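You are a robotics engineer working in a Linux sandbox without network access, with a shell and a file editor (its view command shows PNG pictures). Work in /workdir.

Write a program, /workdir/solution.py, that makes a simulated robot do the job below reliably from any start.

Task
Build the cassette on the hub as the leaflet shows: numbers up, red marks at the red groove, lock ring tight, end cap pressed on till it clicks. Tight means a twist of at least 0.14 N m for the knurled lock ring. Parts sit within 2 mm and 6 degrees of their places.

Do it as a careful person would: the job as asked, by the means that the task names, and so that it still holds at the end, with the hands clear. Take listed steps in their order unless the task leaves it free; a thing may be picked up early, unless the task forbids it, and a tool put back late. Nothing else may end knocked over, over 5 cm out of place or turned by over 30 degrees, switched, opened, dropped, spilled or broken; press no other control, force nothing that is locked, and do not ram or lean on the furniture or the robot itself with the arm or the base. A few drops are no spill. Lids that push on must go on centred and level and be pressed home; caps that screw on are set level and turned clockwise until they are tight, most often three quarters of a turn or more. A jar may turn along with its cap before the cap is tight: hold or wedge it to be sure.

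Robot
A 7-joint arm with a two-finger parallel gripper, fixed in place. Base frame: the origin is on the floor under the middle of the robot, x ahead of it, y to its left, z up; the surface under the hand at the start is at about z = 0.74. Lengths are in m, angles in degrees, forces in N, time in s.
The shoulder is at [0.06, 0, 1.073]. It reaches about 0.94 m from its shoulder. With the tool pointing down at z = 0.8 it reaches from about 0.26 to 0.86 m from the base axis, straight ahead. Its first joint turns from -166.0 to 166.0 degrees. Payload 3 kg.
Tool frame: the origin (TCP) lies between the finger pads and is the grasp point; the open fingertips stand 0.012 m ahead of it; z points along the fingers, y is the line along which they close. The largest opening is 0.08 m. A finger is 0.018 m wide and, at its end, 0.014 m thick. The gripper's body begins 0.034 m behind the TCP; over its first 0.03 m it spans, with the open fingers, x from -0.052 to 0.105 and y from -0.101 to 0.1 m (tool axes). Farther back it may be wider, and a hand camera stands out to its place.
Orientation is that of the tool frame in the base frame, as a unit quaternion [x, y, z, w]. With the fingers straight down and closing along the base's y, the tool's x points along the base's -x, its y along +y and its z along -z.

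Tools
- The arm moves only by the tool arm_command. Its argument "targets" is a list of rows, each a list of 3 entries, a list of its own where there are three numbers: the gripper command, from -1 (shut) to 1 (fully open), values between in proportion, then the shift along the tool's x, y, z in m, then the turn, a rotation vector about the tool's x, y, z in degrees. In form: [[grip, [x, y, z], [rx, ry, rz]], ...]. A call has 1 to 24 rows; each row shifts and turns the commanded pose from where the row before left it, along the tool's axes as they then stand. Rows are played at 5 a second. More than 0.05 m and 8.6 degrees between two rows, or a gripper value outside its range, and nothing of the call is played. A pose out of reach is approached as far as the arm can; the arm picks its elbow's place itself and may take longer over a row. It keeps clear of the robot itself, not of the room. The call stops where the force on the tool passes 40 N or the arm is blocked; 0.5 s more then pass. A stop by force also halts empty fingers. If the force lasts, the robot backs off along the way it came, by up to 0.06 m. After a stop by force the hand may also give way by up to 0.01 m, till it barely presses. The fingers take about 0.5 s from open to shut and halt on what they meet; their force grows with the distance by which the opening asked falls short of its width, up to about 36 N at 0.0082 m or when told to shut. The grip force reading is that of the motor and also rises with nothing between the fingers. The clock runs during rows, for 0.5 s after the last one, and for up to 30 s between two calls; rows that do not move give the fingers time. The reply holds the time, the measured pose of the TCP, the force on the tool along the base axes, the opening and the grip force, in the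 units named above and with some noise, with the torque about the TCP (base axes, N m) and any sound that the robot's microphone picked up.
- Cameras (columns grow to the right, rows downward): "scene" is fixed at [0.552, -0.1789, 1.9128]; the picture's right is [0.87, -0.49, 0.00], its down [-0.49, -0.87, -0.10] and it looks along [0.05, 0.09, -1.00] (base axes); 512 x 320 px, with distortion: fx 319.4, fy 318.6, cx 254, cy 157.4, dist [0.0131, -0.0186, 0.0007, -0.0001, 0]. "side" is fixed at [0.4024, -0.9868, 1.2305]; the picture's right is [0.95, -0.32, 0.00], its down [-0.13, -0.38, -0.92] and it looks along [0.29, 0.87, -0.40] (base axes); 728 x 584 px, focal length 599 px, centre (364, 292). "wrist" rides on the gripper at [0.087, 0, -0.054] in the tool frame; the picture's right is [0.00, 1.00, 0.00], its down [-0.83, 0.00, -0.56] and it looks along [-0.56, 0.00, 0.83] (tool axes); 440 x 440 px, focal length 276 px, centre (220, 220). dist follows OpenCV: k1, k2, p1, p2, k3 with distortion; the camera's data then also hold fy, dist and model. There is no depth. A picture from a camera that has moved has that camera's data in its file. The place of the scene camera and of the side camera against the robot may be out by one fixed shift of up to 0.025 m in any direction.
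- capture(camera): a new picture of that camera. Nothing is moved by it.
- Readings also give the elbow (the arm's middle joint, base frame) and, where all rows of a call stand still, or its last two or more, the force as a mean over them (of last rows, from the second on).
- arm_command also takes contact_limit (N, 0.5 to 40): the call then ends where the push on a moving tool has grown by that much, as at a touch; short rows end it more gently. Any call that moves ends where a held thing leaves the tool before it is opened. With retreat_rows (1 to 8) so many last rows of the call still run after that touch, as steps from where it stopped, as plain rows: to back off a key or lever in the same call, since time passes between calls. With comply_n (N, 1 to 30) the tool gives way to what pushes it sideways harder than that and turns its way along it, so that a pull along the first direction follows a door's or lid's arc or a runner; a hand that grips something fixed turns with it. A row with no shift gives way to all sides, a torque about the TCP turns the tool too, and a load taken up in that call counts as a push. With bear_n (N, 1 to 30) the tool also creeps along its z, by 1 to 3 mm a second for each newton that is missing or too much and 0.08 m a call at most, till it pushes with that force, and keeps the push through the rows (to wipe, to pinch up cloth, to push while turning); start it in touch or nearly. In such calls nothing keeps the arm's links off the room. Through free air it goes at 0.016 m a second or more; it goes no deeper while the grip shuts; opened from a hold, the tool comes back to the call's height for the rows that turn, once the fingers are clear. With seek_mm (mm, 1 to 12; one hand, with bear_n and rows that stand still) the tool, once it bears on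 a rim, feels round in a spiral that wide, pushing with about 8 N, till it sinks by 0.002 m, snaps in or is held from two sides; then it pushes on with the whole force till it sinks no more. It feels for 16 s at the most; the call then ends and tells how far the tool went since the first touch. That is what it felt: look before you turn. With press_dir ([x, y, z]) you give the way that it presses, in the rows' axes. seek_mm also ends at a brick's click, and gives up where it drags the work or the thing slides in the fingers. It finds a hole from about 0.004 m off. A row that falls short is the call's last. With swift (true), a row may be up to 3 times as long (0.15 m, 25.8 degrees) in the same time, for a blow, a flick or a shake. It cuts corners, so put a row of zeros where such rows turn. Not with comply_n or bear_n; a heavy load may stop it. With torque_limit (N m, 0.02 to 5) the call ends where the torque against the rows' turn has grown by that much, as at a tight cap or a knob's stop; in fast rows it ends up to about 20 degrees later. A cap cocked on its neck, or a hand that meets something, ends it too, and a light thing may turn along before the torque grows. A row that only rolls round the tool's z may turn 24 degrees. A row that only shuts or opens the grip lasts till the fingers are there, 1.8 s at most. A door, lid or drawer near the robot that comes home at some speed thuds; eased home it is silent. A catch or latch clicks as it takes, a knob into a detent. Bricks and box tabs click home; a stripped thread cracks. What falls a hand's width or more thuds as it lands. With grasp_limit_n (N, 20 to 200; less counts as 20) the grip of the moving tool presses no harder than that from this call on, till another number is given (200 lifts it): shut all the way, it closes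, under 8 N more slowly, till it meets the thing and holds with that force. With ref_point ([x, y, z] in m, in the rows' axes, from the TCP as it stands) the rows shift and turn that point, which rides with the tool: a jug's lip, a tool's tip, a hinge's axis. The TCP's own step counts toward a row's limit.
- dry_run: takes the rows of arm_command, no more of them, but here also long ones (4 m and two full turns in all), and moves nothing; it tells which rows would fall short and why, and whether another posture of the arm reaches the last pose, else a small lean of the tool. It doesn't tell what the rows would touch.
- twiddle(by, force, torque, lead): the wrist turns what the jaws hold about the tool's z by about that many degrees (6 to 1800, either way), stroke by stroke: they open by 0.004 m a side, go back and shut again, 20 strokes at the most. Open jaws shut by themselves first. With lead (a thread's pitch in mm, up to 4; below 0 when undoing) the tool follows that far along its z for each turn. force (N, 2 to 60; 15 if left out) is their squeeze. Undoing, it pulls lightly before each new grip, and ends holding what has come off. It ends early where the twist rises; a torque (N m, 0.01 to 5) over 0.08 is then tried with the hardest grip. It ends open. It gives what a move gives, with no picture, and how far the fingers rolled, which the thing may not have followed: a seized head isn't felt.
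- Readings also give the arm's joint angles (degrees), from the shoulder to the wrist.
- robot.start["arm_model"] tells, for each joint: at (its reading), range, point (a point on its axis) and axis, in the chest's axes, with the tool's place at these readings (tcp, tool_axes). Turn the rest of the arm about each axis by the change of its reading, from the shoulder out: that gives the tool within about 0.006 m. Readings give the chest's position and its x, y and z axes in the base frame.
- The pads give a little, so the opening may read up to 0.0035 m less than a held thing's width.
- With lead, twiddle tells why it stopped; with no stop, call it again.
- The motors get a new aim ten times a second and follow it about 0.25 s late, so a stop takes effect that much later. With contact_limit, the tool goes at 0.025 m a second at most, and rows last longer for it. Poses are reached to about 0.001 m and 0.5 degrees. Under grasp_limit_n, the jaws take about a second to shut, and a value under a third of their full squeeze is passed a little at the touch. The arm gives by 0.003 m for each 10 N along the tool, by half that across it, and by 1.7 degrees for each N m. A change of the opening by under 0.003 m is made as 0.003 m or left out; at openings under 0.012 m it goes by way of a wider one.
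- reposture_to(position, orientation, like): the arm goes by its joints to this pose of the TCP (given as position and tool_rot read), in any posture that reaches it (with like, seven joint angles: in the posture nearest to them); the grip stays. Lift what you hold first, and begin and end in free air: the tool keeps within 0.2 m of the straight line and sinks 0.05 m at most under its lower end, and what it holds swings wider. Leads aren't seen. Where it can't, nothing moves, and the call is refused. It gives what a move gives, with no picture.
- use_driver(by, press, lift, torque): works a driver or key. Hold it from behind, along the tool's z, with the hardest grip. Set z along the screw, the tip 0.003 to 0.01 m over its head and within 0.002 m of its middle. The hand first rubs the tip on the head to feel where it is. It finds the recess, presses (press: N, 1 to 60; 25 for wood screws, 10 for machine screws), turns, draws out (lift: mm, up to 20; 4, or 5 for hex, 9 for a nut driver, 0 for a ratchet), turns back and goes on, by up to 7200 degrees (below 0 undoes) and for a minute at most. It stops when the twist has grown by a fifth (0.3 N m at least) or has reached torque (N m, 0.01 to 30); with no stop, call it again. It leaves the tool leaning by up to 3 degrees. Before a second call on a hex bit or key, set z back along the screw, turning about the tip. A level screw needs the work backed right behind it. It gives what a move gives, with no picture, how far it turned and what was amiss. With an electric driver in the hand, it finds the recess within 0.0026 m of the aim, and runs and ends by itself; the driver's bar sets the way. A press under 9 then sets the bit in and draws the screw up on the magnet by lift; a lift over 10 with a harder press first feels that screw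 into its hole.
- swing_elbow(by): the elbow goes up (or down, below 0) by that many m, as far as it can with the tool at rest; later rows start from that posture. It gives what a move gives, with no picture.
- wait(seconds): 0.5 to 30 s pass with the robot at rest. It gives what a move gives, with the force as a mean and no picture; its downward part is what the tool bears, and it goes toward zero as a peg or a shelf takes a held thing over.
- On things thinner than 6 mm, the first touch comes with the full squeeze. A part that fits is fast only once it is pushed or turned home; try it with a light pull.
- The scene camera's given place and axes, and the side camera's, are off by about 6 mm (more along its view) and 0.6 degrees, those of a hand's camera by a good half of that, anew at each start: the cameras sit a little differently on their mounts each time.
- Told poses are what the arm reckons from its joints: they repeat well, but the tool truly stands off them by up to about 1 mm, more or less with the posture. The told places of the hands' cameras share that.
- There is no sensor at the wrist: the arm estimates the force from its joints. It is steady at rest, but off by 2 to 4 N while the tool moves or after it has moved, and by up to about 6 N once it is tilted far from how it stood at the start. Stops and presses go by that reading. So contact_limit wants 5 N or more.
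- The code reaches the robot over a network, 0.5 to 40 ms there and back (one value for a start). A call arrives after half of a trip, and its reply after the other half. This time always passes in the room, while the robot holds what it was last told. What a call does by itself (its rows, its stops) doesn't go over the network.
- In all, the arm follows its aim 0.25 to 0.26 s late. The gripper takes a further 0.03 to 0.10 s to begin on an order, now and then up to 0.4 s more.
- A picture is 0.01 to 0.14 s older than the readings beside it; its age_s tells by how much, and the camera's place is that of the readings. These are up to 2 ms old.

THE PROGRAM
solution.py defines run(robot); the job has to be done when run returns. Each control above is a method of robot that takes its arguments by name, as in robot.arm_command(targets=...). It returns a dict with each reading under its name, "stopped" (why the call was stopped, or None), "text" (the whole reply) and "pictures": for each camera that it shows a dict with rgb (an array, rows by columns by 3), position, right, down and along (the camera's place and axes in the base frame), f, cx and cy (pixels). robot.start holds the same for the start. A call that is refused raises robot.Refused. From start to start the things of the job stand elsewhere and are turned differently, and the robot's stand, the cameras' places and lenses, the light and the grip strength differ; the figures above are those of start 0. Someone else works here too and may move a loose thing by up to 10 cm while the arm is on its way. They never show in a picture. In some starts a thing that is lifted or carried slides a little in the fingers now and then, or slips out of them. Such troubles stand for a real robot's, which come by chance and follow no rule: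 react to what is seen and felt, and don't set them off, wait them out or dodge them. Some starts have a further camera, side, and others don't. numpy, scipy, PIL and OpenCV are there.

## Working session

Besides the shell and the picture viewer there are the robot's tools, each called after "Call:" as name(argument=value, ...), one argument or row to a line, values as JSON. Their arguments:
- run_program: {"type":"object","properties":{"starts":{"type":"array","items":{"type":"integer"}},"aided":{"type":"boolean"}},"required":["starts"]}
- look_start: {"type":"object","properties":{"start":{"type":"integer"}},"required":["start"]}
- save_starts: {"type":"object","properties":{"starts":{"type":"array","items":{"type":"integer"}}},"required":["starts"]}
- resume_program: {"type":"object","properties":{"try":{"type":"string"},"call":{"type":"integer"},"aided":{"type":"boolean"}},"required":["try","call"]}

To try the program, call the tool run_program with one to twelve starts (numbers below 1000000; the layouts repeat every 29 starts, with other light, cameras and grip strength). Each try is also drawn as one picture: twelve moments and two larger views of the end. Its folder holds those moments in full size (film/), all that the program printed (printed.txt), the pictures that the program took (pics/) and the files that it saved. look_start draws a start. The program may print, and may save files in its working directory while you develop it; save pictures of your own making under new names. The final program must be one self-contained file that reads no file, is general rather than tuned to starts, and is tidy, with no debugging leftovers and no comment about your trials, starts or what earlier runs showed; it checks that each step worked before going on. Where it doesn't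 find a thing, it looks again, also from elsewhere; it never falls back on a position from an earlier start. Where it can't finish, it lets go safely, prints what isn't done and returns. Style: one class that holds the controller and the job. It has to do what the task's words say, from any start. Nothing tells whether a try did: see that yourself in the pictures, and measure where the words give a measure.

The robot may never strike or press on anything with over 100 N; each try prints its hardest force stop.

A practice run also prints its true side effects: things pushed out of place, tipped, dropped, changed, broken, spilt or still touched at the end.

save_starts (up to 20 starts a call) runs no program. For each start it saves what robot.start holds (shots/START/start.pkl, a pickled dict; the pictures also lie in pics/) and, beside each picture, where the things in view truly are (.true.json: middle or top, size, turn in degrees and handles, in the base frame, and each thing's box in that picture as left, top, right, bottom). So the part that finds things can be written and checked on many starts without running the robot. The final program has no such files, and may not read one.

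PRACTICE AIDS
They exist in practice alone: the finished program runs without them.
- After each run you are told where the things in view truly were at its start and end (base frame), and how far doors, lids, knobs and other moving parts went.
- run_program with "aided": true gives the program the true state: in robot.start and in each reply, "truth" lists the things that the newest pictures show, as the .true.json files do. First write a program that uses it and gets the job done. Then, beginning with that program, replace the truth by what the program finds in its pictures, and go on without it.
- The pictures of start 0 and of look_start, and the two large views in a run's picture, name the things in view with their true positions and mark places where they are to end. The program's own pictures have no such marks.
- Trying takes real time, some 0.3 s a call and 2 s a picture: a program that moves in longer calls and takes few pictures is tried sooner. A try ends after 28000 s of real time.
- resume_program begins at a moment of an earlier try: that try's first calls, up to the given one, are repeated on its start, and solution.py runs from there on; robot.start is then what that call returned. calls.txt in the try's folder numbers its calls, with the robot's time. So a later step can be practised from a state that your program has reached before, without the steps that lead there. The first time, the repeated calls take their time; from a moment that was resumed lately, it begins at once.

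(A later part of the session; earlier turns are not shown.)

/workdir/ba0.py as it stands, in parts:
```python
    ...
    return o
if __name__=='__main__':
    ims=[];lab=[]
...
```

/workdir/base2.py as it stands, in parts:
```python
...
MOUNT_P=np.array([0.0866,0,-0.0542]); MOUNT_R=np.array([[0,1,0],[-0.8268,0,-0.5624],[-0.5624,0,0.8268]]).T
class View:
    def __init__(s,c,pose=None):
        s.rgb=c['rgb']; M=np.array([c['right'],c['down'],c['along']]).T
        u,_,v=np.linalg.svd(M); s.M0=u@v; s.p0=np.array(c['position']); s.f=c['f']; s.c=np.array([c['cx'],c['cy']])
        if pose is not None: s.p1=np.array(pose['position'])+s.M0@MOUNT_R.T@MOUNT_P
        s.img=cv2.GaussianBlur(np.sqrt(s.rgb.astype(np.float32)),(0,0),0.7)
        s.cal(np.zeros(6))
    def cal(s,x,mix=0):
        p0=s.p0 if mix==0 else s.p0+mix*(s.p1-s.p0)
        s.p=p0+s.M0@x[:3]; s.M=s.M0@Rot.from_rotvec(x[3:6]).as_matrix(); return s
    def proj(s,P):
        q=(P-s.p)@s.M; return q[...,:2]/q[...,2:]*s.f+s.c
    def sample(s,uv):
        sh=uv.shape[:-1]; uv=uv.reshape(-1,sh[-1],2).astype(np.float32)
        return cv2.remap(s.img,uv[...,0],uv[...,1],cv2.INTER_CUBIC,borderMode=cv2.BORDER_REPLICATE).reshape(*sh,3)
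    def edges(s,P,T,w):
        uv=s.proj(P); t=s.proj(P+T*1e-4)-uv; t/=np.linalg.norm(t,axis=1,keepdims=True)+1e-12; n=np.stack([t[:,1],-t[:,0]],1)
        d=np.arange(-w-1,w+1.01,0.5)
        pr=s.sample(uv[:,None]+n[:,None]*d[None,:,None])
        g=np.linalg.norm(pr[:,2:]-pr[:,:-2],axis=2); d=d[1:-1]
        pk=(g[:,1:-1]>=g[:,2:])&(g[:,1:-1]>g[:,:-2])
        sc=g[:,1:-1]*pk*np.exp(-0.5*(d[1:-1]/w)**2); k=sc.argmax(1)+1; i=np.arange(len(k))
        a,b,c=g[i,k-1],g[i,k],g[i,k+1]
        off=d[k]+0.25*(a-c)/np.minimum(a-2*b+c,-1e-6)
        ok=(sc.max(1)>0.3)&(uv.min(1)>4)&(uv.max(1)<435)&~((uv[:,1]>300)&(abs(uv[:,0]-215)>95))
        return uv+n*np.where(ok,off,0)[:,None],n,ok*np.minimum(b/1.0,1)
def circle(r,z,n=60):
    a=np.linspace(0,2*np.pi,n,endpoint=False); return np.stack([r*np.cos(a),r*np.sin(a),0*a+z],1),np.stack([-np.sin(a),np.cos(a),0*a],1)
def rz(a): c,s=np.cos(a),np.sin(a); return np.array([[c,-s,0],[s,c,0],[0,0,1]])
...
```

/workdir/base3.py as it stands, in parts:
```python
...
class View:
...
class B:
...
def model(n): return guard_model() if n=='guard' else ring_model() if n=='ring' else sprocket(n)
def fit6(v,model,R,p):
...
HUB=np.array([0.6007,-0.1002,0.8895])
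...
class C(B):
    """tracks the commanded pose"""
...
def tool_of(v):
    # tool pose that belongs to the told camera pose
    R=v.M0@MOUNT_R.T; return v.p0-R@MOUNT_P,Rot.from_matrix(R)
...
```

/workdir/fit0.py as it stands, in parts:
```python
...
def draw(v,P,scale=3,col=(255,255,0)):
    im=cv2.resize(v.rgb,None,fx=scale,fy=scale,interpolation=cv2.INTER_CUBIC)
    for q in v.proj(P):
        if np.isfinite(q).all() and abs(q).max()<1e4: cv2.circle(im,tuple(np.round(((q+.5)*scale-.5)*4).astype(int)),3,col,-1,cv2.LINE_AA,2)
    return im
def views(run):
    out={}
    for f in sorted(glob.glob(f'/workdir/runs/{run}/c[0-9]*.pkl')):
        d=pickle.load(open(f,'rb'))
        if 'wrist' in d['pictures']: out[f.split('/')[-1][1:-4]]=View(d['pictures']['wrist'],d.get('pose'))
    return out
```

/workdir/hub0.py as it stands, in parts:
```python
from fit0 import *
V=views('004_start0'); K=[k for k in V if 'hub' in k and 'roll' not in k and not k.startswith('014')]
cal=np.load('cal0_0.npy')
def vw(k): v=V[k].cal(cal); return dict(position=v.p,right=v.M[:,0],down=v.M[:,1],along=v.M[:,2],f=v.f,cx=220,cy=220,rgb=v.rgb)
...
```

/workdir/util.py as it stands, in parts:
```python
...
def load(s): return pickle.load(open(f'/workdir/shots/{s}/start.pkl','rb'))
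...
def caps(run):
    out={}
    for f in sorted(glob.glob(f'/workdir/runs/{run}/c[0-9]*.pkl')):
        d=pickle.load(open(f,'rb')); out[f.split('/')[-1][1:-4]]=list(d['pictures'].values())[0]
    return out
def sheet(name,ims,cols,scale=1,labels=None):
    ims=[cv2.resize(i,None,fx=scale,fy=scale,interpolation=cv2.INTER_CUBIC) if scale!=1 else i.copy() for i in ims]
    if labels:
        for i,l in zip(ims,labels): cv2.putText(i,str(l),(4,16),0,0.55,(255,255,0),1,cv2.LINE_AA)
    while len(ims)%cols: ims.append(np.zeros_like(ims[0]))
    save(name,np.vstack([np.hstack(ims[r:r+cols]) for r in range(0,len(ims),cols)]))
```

View /workdir/tmp/z.png

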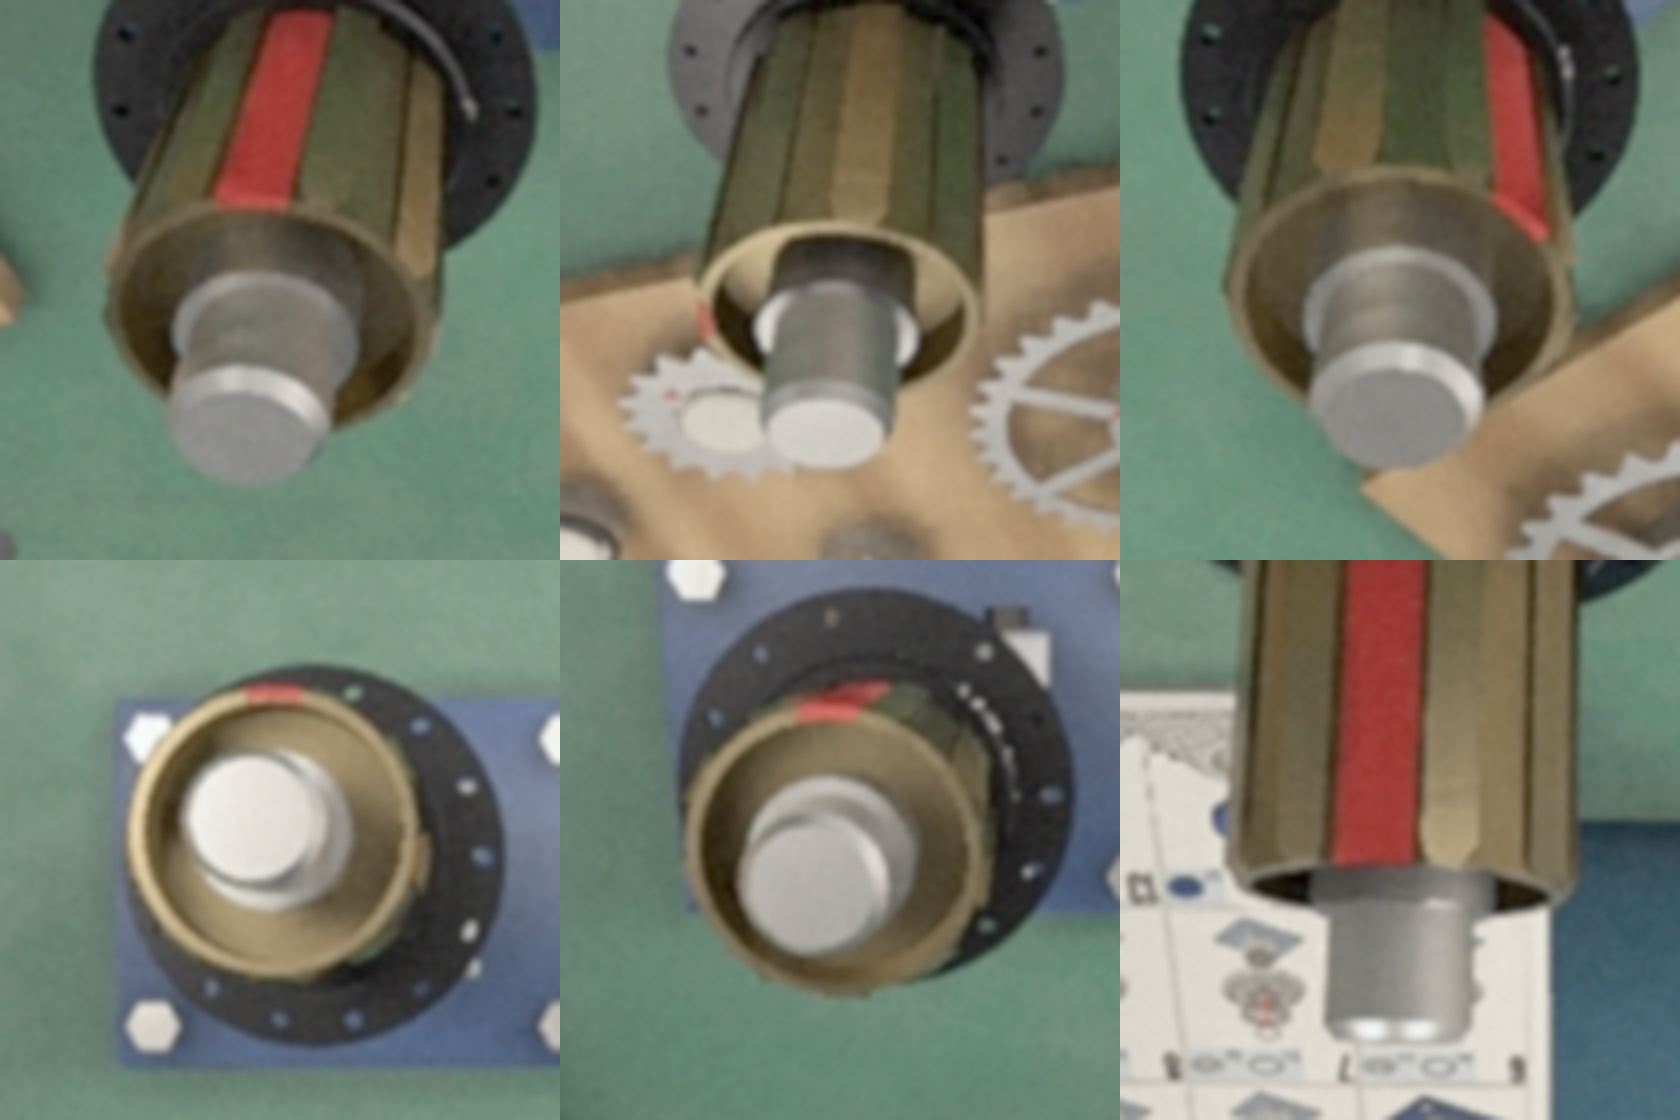

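View /workdir/tmp/a.png

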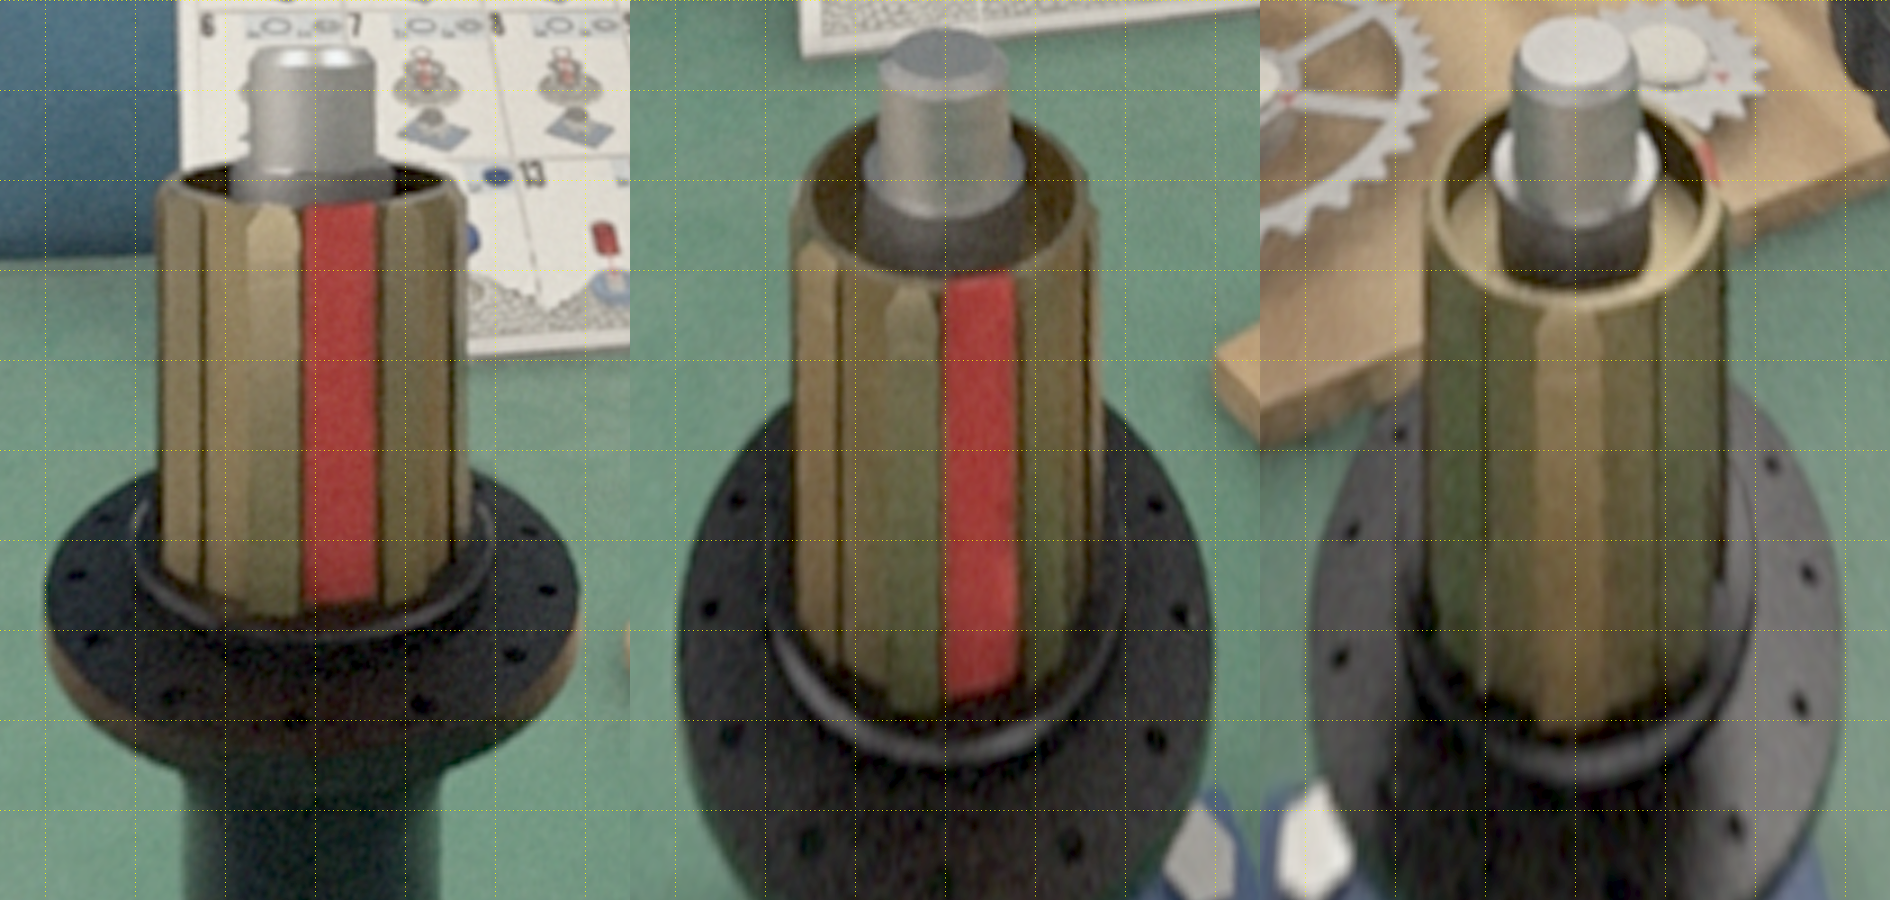

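```bash
cd /workdir; cat > hub1.py <<'EOF'
from fit0 import *
import sys
exec(open('base2.py').read().split('class View')[0])
cal=np.load('cal0_0.npy')
def hub_pts(v,c,d,part=None,n=48):
    ri,ro,rs,zs,rt,zt,ra,zc=d*1e-3
    P=[];T=[];K=[]
    az=np.arctan2(v.p[1]-c[1],v.p[0]-c[0])
    for k,(r,z,m) in enumerate([(ri,0,n),(ro,0,n),(rs,zs,n*2//3),(rt,zt,n//2),(ra,zc,n//2)]):
        p,t=circle(r,z,m); P.append(p@rz(az).T);T.append(t@rz(az).T);K+=[k]*m
    D=np.hypot(*(v.p-c)[:2])
    if D>0.02:
        for sg in (1,-1):
            a=az+sg*np.arccos(0.007/D)
            for z in np.linspace(0.005,0.0125,5): P.append([[ra*np.cos(a),ra*np.sin(a),z]]);T.append([[0,0,1.]]);K.append(5)
    P=np.vstack(P);T=np.vstack(T);K=np.array(K); E=v.p-c
    vis=np.ones(len(P),bool)
    for r,z in [(0.009,0.0025)]+[(0.007,z) for z in np.linspace(0.0026,0.0145,8)]:
        q=P+(E-P)*((z-P[:,2])/(E[2]-P[:,2]))[:,None]
        vis&=~((P[:,2]<z-5e-4)&(np.hypot(q[:,0],q[:,1])<r+7e-4)&(K<3))
    q=P+(E-P)*((0.0155-P[:,2])/(E[2]-P[:,2]))[:,None]; vis&=~((K==4)&(np.hypot(q[:,0],q[:,1])<0.0067))
    if part is not None:
        for z in (part[2]-c[2],part[2]-c[2]-0.002):
            q=P+(E-P)*((z-P[:,2])/(E[2]-P[:,2]))[:,None]+c-part
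            vis&=~((P[:,2]<z+1e-3)&(np.hypot(q[:,0],q[:,1])>0.0155))
    return P+c,T,K,vis
if __name__=='__main__':
    V=views('004_start0'); K=[k for k in V if 'hub' in k and 'hi' not in k and not k.startswith('014')]
    vs=[V[k].cal(cal) for k in K]
    d=np.array([14.7,16,9,2.5,6,15.5,7,14]); C=np.tile([0.6007,-0.1002,0.8895],(len(vs),1))
    for i,v in enumerate(vs):
        g=[(v.edges(*[a for a in hub_pts(v,C[i]+[a*4e-4,b*4e-4,0],d)[:2]],1.)[2].sum(),a,b) for a in range(-4,5) for b in range(-4,5)]
        _,a,b=max(g); C[i]+=[a*4e-4,b*4e-4,0]
    x=np.r_[d,C.ravel()*1e3]
    for w in (1.5,1.5,1,1):
        E=[]
        for v,c in zip(vs,x[8:].reshape(-1,3)*1e-3):
            P,T,k,vis=hub_pts(v,c,x[:8]); e=v.edges(P,T,w); E.append((e[0],e[1],e[2]*vis))
        def res(x): return np.concatenate([((v.proj(hub_pts(v,c,x[:8])[0])-e[0])*e[1]).sum(1)*e[2] for v,c,e in zip(vs,x[8:].reshape(-1,3)*1e-3,E)]+[(x[10::3]-889.5)*2])
        r=least_squares(res,x,loss='cauchy',f_scale=0.3,max_nfev=8); x=r.x; print(x[:8],r.cost)
    print(x[8:].reshape(-1,3),K)
    ims=[]
    for v,c in list(zip(vs,x[8:].reshape(-1,3)*1e-3))[::2]:
        P,T,k,vis=hub_pts(v,c,x[:8]); im=draw(v,P[vis],5); u=((v.proj(c+[0,0,0.004]))*5); ims.append(cv2.getRectSubPix(im,(550,550),tuple(map(float,u))))
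    sheet('z',ims,3)
EOF
python hub1.py
```

```text
[14.6095 16.1478  9.0731  2.2371  6.0639 14.8154  7.2307 13.0084] 57.427007082489574
[14.615  16.1834  9.0832  2.2182  6.0711 14.7646  7.3177 13.1173] 53.05472092275141
[14.6177 16.1804  9.0788  2.2142  6.066  14.7602  7.3272 13.1247] 46.986661974876334
[14.6163 16.182   9.0796  2.2092  6.0678 14.7611  7.3182 13.1148] 46.24102092354073
[[ 601.4791 -100.7233  890.9473]
 [ 601.513  -101.3501  889.3407]
 [ 600.6184 -101.0885  889.2805]
 [ 600.5151 -100.9926  889.4728]
 [ 600.6387 -100.5248  889.4564]
 [ 599.9928 -100.3045  889.3537]
 [ 599.9008 -100.8327  889.5804]
 [ 600.0575 -101.1068  889.5983]
 [ 600.1554 -100.5491  889.6932]
 [ 601.3306 -100.2511  889.63  ]
 [ 602.2144 -100.3788  888.9104]
 [ 601.1281 -100.2281  889.4855]
 [ 601.4426 -100.3508  889.4666]] ['000_hubyaw', '001_hubyaw', '002_hubyaw', '003_hubyaw', '004_hubyaw', '005_hubyaw', '006_hubyaw', '007_hubyaw', '011_hubpitch', '012_hubpitch', '013_hubpitch', '015_hubroll', '016_hubroll']
```

View /workdir/tmp/z.png

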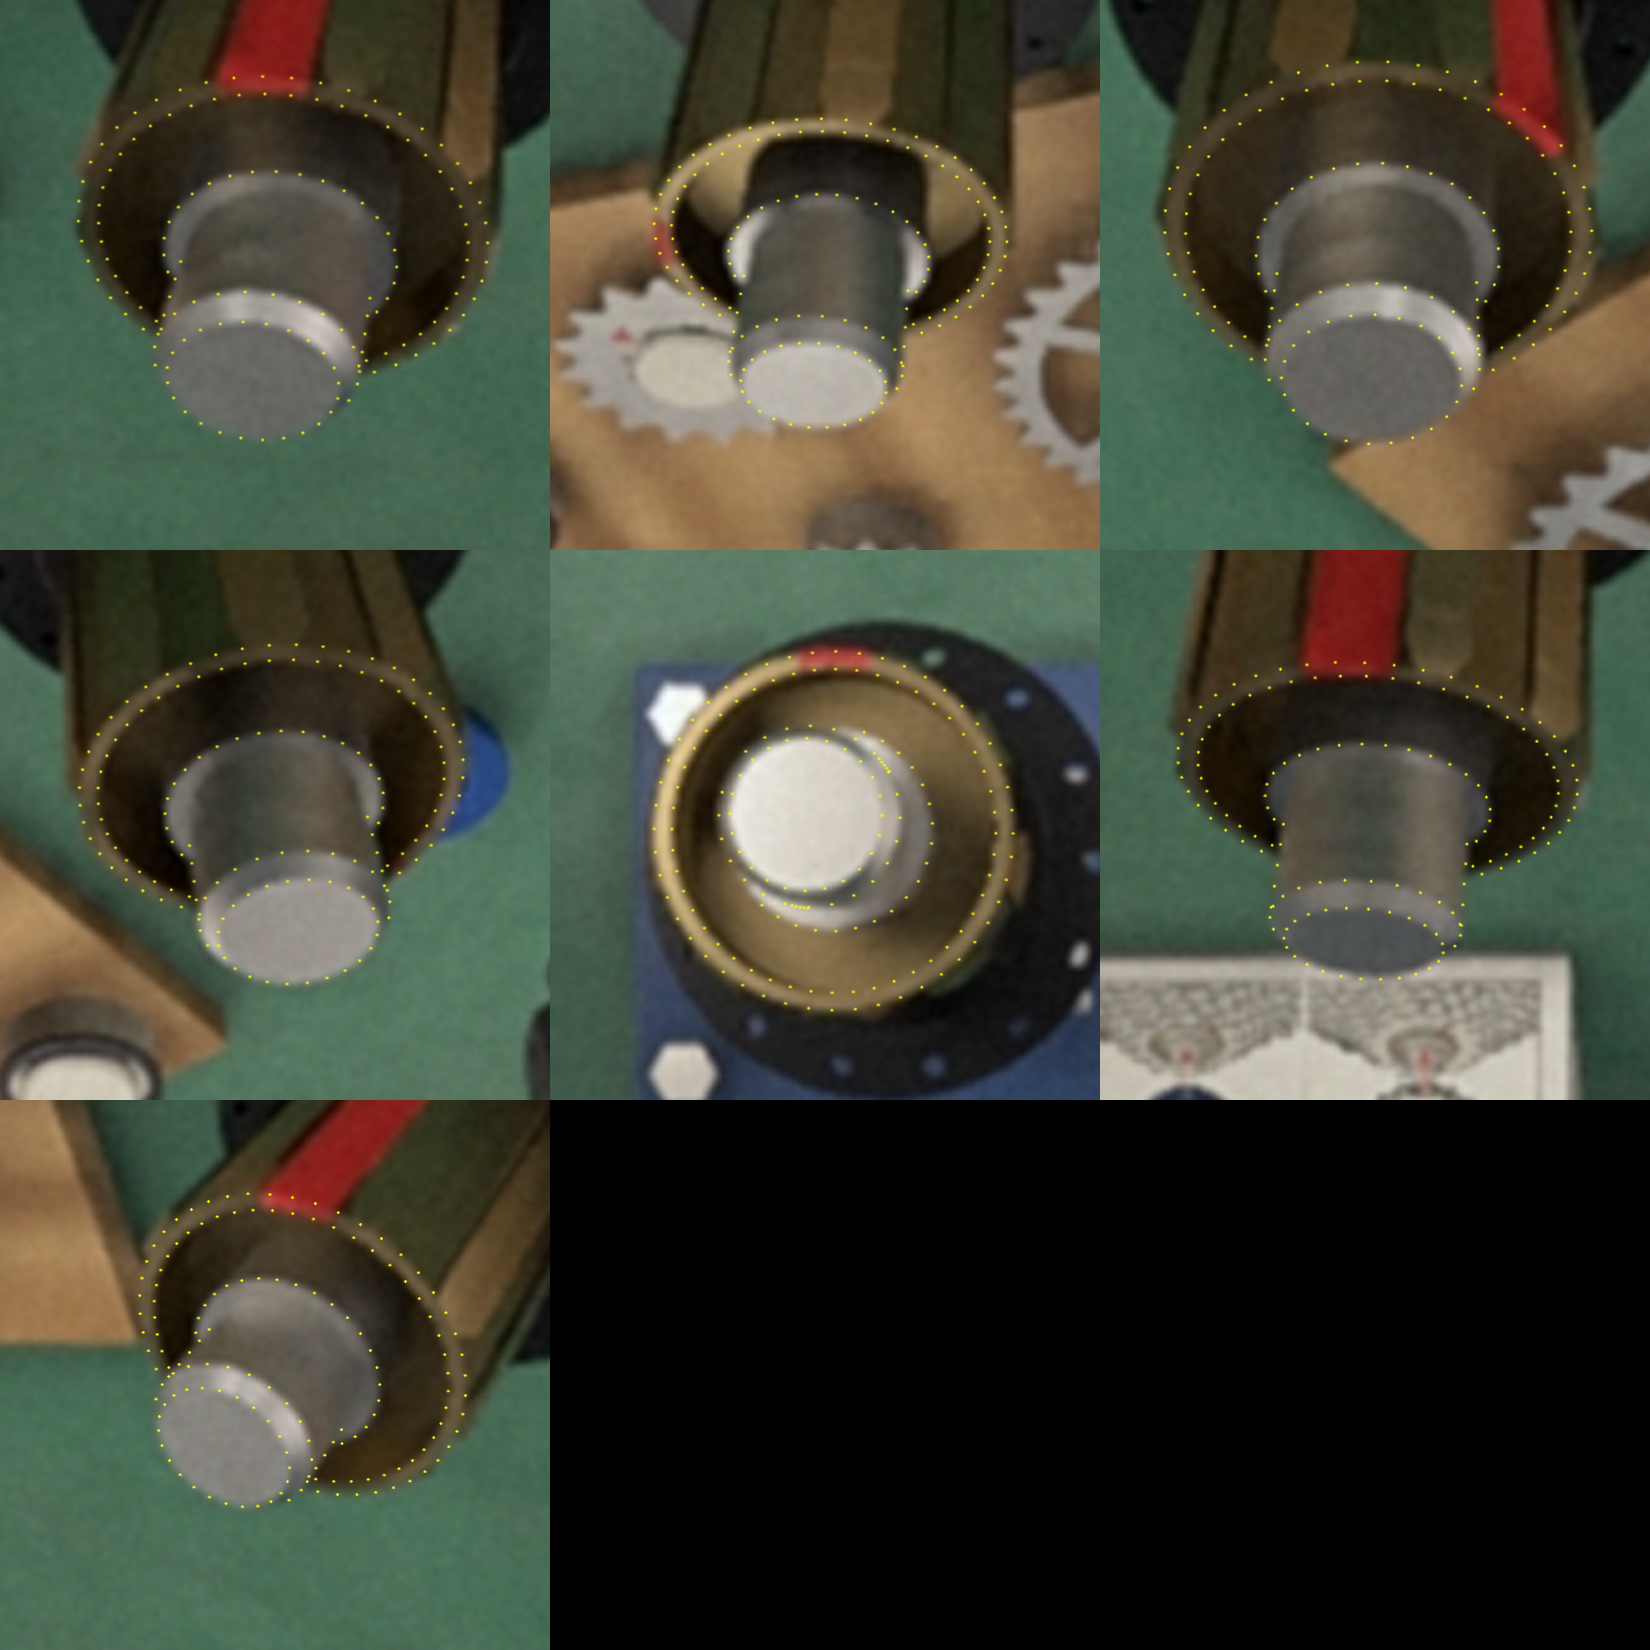

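```bash
cd /workdir; cat >> base3.py <<'EOF'
HD=np.array([14.65,16.15,9.05,2.2,6.05,14.8,7.3,13.1])
def hub_pts(v,c,part=None,n=48,bore=0.0155):
    ri,ro,rs,zs,rt,zt,ra,zc=HD*1e-3
    P=[];T=[];K=[]
    az=np.arctan2(v.p[1]-c[1],v.p[0]-c[0])
    for k,(r,z,m) in enumerate([(ri,0,n),(ro,0,n),(rs,zs,n*2//3),(rt,zt,n//2),(ra,zc,n//2)]):
        p,t=circle(r,z,m); P.append(p@rz(az).T);T.append(t@rz(az).T);K+=[k]*m
    D=np.hypot(*(v.p-c)[:2])
    if D>0.02:
        for sg in (1,-1):
            a=az+sg*np.arccos(0.007/D)
            for z in np.linspace(0.005,0.0125,5): P.append([[ra*np.cos(a),ra*np.sin(a),z]]);T.append([[0,0,1.]]);K.append(5)
    P=np.vstack(P);T=np.vstack(T);K=np.array(K); E=v.p-c
    vis=np.ones(len(P),bool)
    for r,z in [(0.009,0.0025)]+[(0.007,z) for z in np.linspace(0.0026,0.0145,8)]:
        q=P+(E-P)*((z-P[:,2])/(E[2]-P[:,2]))[:,None]
        vis&=~((P[:,2]<z-5e-4)&(np.hypot(q[:,0],q[:,1])<r+7e-4)&(K<3))
    q=P+(E-P)*((0.0148-P[:,2])/(E[2]-P[:,2]))[:,None]; vis&=~((K==4)&(np.hypot(q[:,0],q[:,1])<0.0067))
    if part is not None:
        for z in (part[2]-c[2],part[2]-c[2]-0.002):
            q=P+(E-P)*((z-P[:,2])/(E[2]-P[:,2]))[:,None]+c-part
            vis&=~((P[:,2]<z+1e-3)&(np.hypot(q[:,0],q[:,1])>bore))
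    return P[vis],T[vis]
def fit_hub(v,c,part=None,bore=0.0155):
    P,T=hub_pts(v,c,part,bore=bore)
    _,a,b=max((v.edges(P+c+[a*3e-4,b*3e-4,0],T,1.)[2].sum(),a,b) for a in range(-6,7) for b in range(-6,7))
    x=c+[a*3e-4,b*3e-4,0]
    for w in (1.5,1,1):
        P,T=hub_pts(v,x,part,bore=bore); e=v.edges(P+x,T,w)
        x=least_squares(lambda x:np.r_[((v.proj(P+x)-e[0])*e[1]).sum(1)*e[2],(x[2]-c[2])*2000],x,loss='cauchy',f_scale=0.3,x_scale=1e-3).x
    return x,e[2].mean()
EOF
cat > ev1.py <<'EOF'
from util import *
exec(open('base3.py').read())
import io,contextlib
for run in ('009_start0','010_start0'):
    Rp=np.array([[-0.44001577043879053, 0.7469788899749767, 0.4984061192410351], [0.8622185883734702, 0.5065322401630507, 0.002048301408938848], [-0.25092873017735073, 0.43063630549124987, -0.8669412579664377]]); pp=np.array([0.017499610992679736, 0.0004942500484234236, 0.02377168080401328])
    for k,c in list(caps(run).items())[:22 if run[2]=='9' else 8]:
        v=View(c).cal(B.CAL); tp,tR=tool_of(v)
        with contextlib.redirect_stdout(io.StringIO()): R,p=fit6(v,model(23),tR.as_matrix()@Rp,tp+tR.apply(pp))
        Rp,pp=tR.inv().as_matrix()@R,tR.inv().apply(p-tp)
        x,sc=fit_hub(v,HUB,p)
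        print(k,'hub',((x-HUB)*1e3).round(2),round(sc,2),'part-hub',((p-x)*1e3).round(2),np.degrees(Rot.from_matrix(R@rz(np.pi).T).as_rotvec()).round(1))
EOF
python ev1.py
```

```text
000_up hub [-0.   -0.64  0.36] 0.73 part-hub [1.05 0.46 5.25] [-0.1  0.3  0. ]
001_dn hub [-0.19 -0.73  0.68] 0.84 part-hub [0.84 0.13 1.63] [-0.7  0.2  0.2]
002_up hub [ 0.2  -0.69  1.59] 0.74 part-hub [ 0.26 -0.01 11.58] [-0.6  0.4  0.2]
003_dn hub [-0.12 -0.71  0.2 ] 0.81 part-hub [1.17 0.32 2.13] [-0.8  0.2  0.2]
004_up hub [-0.15 -0.66  0.84] 0.75 part-hub [ 0.8   0.39 12.65] [-0.7  0.4  0.3]
005_dn hub [ 0.   -0.56  0.34] 0.76 part-hub [0.88 0.17 2.02] [-0.7 -0.1  0.3]
006_up hub [ 0.03 -0.53  0.68] 0.72 part-hub [ 0.1  -0.11 12.74] [-0.6 -0.1  0.3]
007_dn hub [ 0.01 -0.43  0.04] 0.8 part-hub [1.09 0.99 1.87] [-1.4  0.5  0.3]
008_up hub [-0.07 -0.64  0.14] 0.68 part-hub [ 0.77  0.33 13.81] [-1.1  0.6  0.3]
009_dn hub [-0.15 -0.55  0.78] 0.79 part-hub [ 1.04 -0.11  1.59] [-0.2 -0.2  0.2]
010_up hub [-0.1  -0.45 -0.01] 0.67 part-hub [ 0.61 -0.46 13.68] [-0.1 -0.1  0.3]
011_dn hub [ 0.09 -0.62  0.24] 0.72 part-hub [2.5  0.76 1.86] [-0.1 -0.2  0.3]
012_up hub [-0.26 -0.53 -0.  ] 0.62 part-hub [ 2.56  0.27 14.66] [ 0.1 -0.2  0.4]
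013_dn hub [-0.16 -0.32  0.25] 0.79 part-hub [0.43 0.46 1.99] [-0.2 -0.2  0.3]
014_up hub [-0.07 -0.57  0.12] 0.64 part-hub [ 0.67 -0.1  14.73] [-0.1 -0.2  0.3]
015_dn hub [ 0.07 -0.62  0.14] 0.73 part-hub [1.56 1.62 2.01] [ 0.  -0.2  0.3]
016_up hub [ 0.08 -0.51  0.01] 0.63 part-hub [ 1.45  1.34 15.37] [ 0.2 -0.3  0.3]
017_dn hub [ 0.15 -0.65  0.77] 0.74 part-hub [ 1.66 -0.09  1.43] [-0.1 -0.2  0.2]
018_up hub [-0.14 -0.59  0.84] 0.65 part-hub [ 1.66 -0.57 15.23] [-0.  -0.3  0.3]
019_dn hub [-0.15 -0.77  0.69] 0.69 part-hub [1.92 0.   1.53] [-0.1 -0.3  0.3]
020_up hub [ 0.   -0.94 -0.02] 0.69 part-hub [ 2.09 -0.4  16.26] [ 0.1 -0.3  0.3]
021_dn hub [-0.14 -0.6   0.8 ] 0.68 part-hub [2.16 1.46 1.44] [ 0.  -0.1  2.8]
000_up hub [-0.02 -0.65  0.2 ] 0.77 part-hub [1.06 0.46 5.41] [-0.   0.3  0. ]
001_dn hub [ 0.04 -0.44 -0.01] 0.86 part-hub [-0.16  0.05 -4.23] [ 0.6 -0.1  0.1]
002_up hub [-0.03 -0.95  0.89] 0.75 part-hub [-0.56 -0.67  9.04] [0.7 0.3 0. ]
003_dn hub [-0.15 -0.8  -0.07] 0.91 part-hub [-0.    0.15 -5.99] [ 1.7  0.6 -0.1]
004_up hub [ 0.   -0.4  -0.17] 0.9 part-hub [ 0.07 -0.28 -2.98] [11.5  4.4  0. ]
005_dn hub [-0.1  -0.59  0.52] 0.94 part-hub [ -0.     0.08 -35.91] [-0.8 -0.7 -0.5]
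006_up hub [ 0.04 -0.91  0.56] 0.74 part-hub [-0.27  0.15 11.83] [-0.7 -0.7 -0.4]
007_dn hub [ 0.07 -0.6   0.  ] 0.92 part-hub [-0.18 -0.01 -3.17] [-7.9 -7.7  0.1]
```

```bash
cd /workdir; python -c "
from util import *
import json,glob
for s in range(29):
    d=load(s); f=sorted(glob.glob(f'shots/{s}/pics/*.true.json')); 
    t=json.load(open([x for x in f if 'scene' in x][0]))
    t=t if isinstance(t,list) else list(t.values())[0]
    print(s,d['position'],d['chest position'],set(x['centre'][2] for x in t),list(d['pictures']),d['pictures']['wrist']['f'],np.round(d['pictures']['scene']['position'],2),d['pictures']['scene']['rgb'].shape)
print(load(0)['arm_model']); print([k for k in load(0)])
"

```

```text
Traceback (most recent call last):
  File "<string>", line 8, in <module>
    print(s,d['position'],d['chest position'],set(x['centre'][2] for x in t),list(d['pictures']),d['pictures']['wrist']['f'],np.round(d['pictures']['scene']['position'],2),d['pictures']['scene']['rgb'].shape)
                                                                          ^
TypeError: 'float' object is not iterable
```

```bash
cd /workdir; cut -c1-150 runs/005_start0/printed.txt | grep -v '^go' | head -80; python -c "
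from util import *
sheet('s',[cv2.resize(load(s)['pictures']['scene']['rgb'],(512,320)) for s in range(0,16)],4,0.9,range(16))"
```

```text
repost [-28.   4.   0. 125.   0.  51. -28.] 0.0000 t 2.5 [0.5396, -0.2503, 1.0003] err [-0.4 -0.3  0.3] 0.11 F [0.2, -1.2, 0.8] T [0.36, -0.15, 0.12] 
clock: 2.5
position: [0.5396, -0.2503, 1.0003]
tool_rot: [0.001, 1.0, 0.0, 0.0]
ft_force: [0.2, -1.2, 0.8]
ft_torque: [0.36, -0.15, 0.12]
opening: 0.0799
finger_force: 0.1
joint angles: [-16.0, 3.6, -11.6, 125.2, 1.0, 51.3, -28.2]
elbow: [0.1518, -0.0441, 1.383]
chest position: [-0.0001, 0.0001, 1.073]
chest axes: [[1.0, -0.0001, 0.0], [0.0001, 1.0, 0.0], [0.0, 0.0, 1.0]]
fit [ 0.5398 -0.3095  0.766 ] 142.0 0.87
grip t 9.0 [0.5393, -0.3096, 0.7706]  F [-0.1, -0.2, 1.0] T [0.13, -0.01, 0.14] op 0.0671 18.1 [-15.3, 35.3, -16.0, 120.4, 20.1, 26.7, -6.6]
N 16 rel -92.0 open 0.0671 18.1
grip t 10.6 [0.5393, -0.3096, 0.7706]  F [-0.1, -0.3, 1.1] T [0.14, -0.01, 0.14] op 0.0799 0.0 [-15.3, 35.3, -16.0, 120.4, 20.1, 26.7, -6.6]
grip t 13.7 [0.5399, -0.309, 0.7711]  F [-1.1, -1.1, -0.1] T [0.19, -0.13, 0.1] op 0.0671 17.9 [-16.7, 35.0, -14.6, 120.4, 19.3, 26.7, -11.2]
N 16 rel -87.0 open 0.0671 17.9
grip t 15.3 [0.5399, -0.309, 0.7711]  F [-1.1, -1.1, -0.1] T [0.2, -0.15, 0.1] op 0.0799 0.1 [-16.7, 35.0, -14.6, 120.4, 19.3, 26.7, -11.2]
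grip t 18.4 [0.5396, -0.31, 0.771]  F [-0.7, -0.2, 0.8] T [0.14, -0.21, 0.14] op 0.0662 17.7 [-17.8, 34.9, -13.7, 120.5, 18.1, 26.5, -15.3]
N 16 rel -82.0 open 0.0662 17.7
grip t 19.9 [0.5396, -0.31, 0.771]  F [-0.6, -0.2, 0.7] T [0.14, -0.21, 0.14] op 0.0799 0.0 [-17.8, 34.9, -13.7, 120.5, 18.1, 26.5, -15.3]
grip t 23.0 [0.5398, -0.3097, 0.7708]  F [-0.7, -0.2, 0.3] T [0.2, -0.11, 0.03] op 0.0666 18.0 [-18.3, 34.8, -13.2, 120.6, 16.3, 26.2, -19.2]
N 16 rel -77.0 open 0.0666 18.0
grip t 24.6 [0.5398, -0.3097, 0.7708]  F [-0.6, -0.2, 0.4] T [0.21, -0.11, 0.04] op 0.0796 0.0 [-18.3, 34.8, -13.2, 120.6, 16.3, 26.2, -19.2]
grip t 27.7 [0.5399, -0.3091, 0.7711]  F [0.5, -0.4, -0.1] T [0.09, -0.1, 0.05] op 0.0673 17.1 [-20.0, 34.5, -11.7, 120.6, 15.7, 26.3, -23.7]
N 16 rel -72.0 open 0.0673 17.1
grip t 29.4 [0.5399, -0.3091, 0.7711]  F [0.5, -0.3, -0.2] T [0.09, -0.1, 0.04] op 0.0799 0.1 [-20.0, 34.5, -11.7, 120.6, 15.7, 26.3, -23.7]
grip t 32.5 [0.5395, -0.3098, 0.771]  F [0.6, -0.5, 1.0] T [0.05, 0.02, 0.05] op 0.067 17.4 [-20.6, 34.5, -11.2, 120.6, 14.1, 26.1, -27.3]
N 16 rel -67.0 open 0.067 17.4
grip t 34.1 [0.5395, -0.3098, 0.771]  F [0.7, -0.4, 0.9] T [0.05, 0.03, 0.05] op 0.0799 0.1 [-20.6, 34.5, -11.2, 120.6, 14.1, 26.1, -27.3]
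grip t 37.2 [0.5398, -0.3093, 0.7714]  F [-1.2, -0.7, -0.5] T [0.15, -0.22, -0.01] op 0.0664 17.2 [-21.8, 34.3, -10.0, 120.7, 13.0, 26.1, -31.7]
N 16 rel -62.0 open 0.0664 17.2
grip t 38.7 [0.5398, -0.3093, 0.7714]  F [-1.2, -0.7, -0.6] T [0.15, -0.22, 0.0] op 0.0799 0.0 [-21.8, 34.3, -10.0, 120.7, 13.0, 26.1, -31.7]
grip t 41.8 [0.5399, -0.3091, 0.7709]  F [-0.8, -1.2, 0.3] T [0.21, -0.13, -0.01] op 0.0666 18.0 [-23.0, 34.2, -8.9, 120.7, 11.6, 25.9, -36.2]
N 16 rel -57.0 open 0.0666 18.0
grip t 43.4 [0.5399, -0.3091, 0.7709]  F [-0.8, -1.1, 0.3] T [0.21, -0.13, -0.01] op 0.0796 0.0 [-23.0, 34.2, -8.9, 120.7, 11.6, 25.9, -36.2]
grip t 46.5 [0.5393, -0.3099, 0.7709]  F [-0.9, -0.5, -0.1] T [0.11, -0.16, -0.02] op 0.067 17.5 [-24.0, 34.2, -8.1, 120.7, 10.5, 25.9, -40.0]
N 16 rel -52.0 open 0.067 17.5
grip t 48.0 [0.5393, -0.3099, 0.7709]  F [-0.8, -0.5, -0.1] T [0.11, -0.15, -0.02] op 0.0799 0.1 [-24.0, 34.2, -8.1, 120.7, 10.5, 25.9, -40.0]
grip t 50.0 [0.5395, -0.3096, 0.7707]  F [-1.0, -0.5, 0.3] T [0.13, -0.18, -0.04] op 0.0666 35.5 [-24.0, 34.2, -8.1, 120.7, 10.5, 25.9, -40.0]
grip t 54.8 [0.5399, -0.3099, 0.7718]  F [0.5, 0.2, 1.5] T [0.12, -0.14, 0.14] op 0.0796 0.0 [-24.2, 34.0, -7.8, 120.9, 10.3, 25.4, -40.3]
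fit [ 0.5402 -0.3095  0.766 ] 143.5 0.89
fit [0.5527 0.312  0.766 ] 204.6 0.95
grip t 65.4 [0.5522, 0.3124, 0.7703]  F [-1.0, -0.9, 1.3] T [0.22, -0.14, 0.09] op 0.0758 17.5 [19.5, 36.0, 12.0, 117.9, -15.3, 27.5, 42.9]
N 18 rel -114.6 open 0.0758 17.5
grip t 67.0 [0.5522, 0.3124, 0.7703]  F [-1.1, -0.8, 1.2] T [0.23, -0.13, 0.09] op 0.0799 0.0 [19.5, 36.0, 12.0, 117.9, -15.3, 27.5, 42.9]
grip t 69.7 [0.5526, 0.3122, 0.7715]  F [-1.4, 0.0, 0.8] T [0.42, -0.19, 0.11] op 0.0752 17.5 [18.5, 36.0, 12.9, 117.9, -16.3, 27.8, 38.7]
N 18 rel -109.6 open 0.0752 17.5
grip t 71.1 [0.5526, 0.3122, 0.7715]  F [-1.4, 0.1, 0.7] T [0.41, -0.18, 0.11] op 0.0799 0.0 [18.5, 36.0, 12.9, 117.9, -16.4, 27.8, 38.7]
grip t 73.8 [0.5527, 0.3119, 0.7712]  F [-0.4, -1.2, 0.0] T [0.26, -0.13, 0.15] op 0.074 17.9 [17.5, 36.2, 13.8, 117.8, -17.6, 27.9, 34.2]
N 18 rel -104.6 open 0.074 17.9
grip t 75.3 [0.5527, 0.3119, 0.7712]  F [-0.4, -1.1, 0.0] T [0.26, -0.13, 0.15] op 0.0799 0.0 [17.5, 36.2, 13.8, 117.8, -17.6, 27.9, 34.2]
grip t 78.0 [0.5529, 0.3122, 0.7706]  F [0.9, -0.2, -1.0] T [0.13, 0.02, 0.17] op 0.0751 18.0 [16.7, 36.4, 14.5, 117.7, -18.7, 28.0, 30.4]
N 18 rel -99.6 open 0.0751 18.0
grip t 79.6 [0.5529, 0.3122, 0.7706]  F [1.0, -0.2, -1.0] T [0.13, 0.02, 0.18] op 0.0799 0.0 [16.7, 36.4, 14.5, 117.7, -18.7, 28.0, 30.4]
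grip t 82.7 [0.5529, 0.3116, 0.7708]  F [-1.0, -0.8, 1.8] T [0.14, -0.12, 0.13] op 0.076 17.4 [15.7, 36.5, 15.5, 117.7, -19.9, 28.2, 25.8]
N 18 rel -94.6 open 0.076 17.4
grip t 84.2 [0.5529, 0.3116, 0.7709]  F [-0.9, -0.8, 1.7] T [0.15, -0.11, 0.13] op 0.0799 0.0 [15.7, 36.5, 15.5, 117.7, -19.9, 28.2, 25.8]
grip t 86.9 [0.5526, 0.3122, 0.7708]  F [-0.7, -0.2, -0.1] T [0.12, -0.12, 0.16] op 0.0761 17.8 [14.5, 36.8, 16.6, 117.5, -20.7, 28.5, 21.3]
N 18 rel -89.6 open 0.0761 17.8
grip t 88.3 [0.5526, 0.3122, 0.7708]  F [-0.6, -0.2, -0.1] T [0.12, -0.11, 0.15] op 0.0799 0.0 [14.5, 36.8, 16.6, 117.5, -20.7, 28.5, 21.3]
grip t 91.0 [0.5527, 0.3122, 0.7713]  F [-0.8, 0.0, 1.2] T [0.02, -0.09, 0.24] op 0.0761 17.5 [13.6, 36.9, 17.5, 117.5, -21.8, 28.8, 17.2]
N 18 rel -84.6 open 0.0761 17.5
grip t 92.3 [0.5527, 0.3122, 0.7714]  F [-0.7, -0.1, 1.2] T [0.01, -0.09, 0.24] op 0.0799 0.1 [13.6, 36.9, 17.5, 117.5, -21.8, 28.8, 17.2]
grip t 94.3 [0.5527, 0.3122, 0.7714]  F [-0.7, -0.1, 1.3] T [0.02, -0.09, 0.24] op 0.076 35.5 [13.6, 36.9, 17.5, 117.5, -21.8, 28.8, 17.2]
grip t 99.0 [0.5537, 0.3122, 0.7728]  F [-0.4, -0.7, 0.7] T [0.17, -0.28, 0.23] op 0.0799 0.0 [14.1, 36.6, 17.0, 117.5, -22.1, 28.5, 17.3]
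fit [0.5538 0.3127 0.766 ] 205.6 0.95
```

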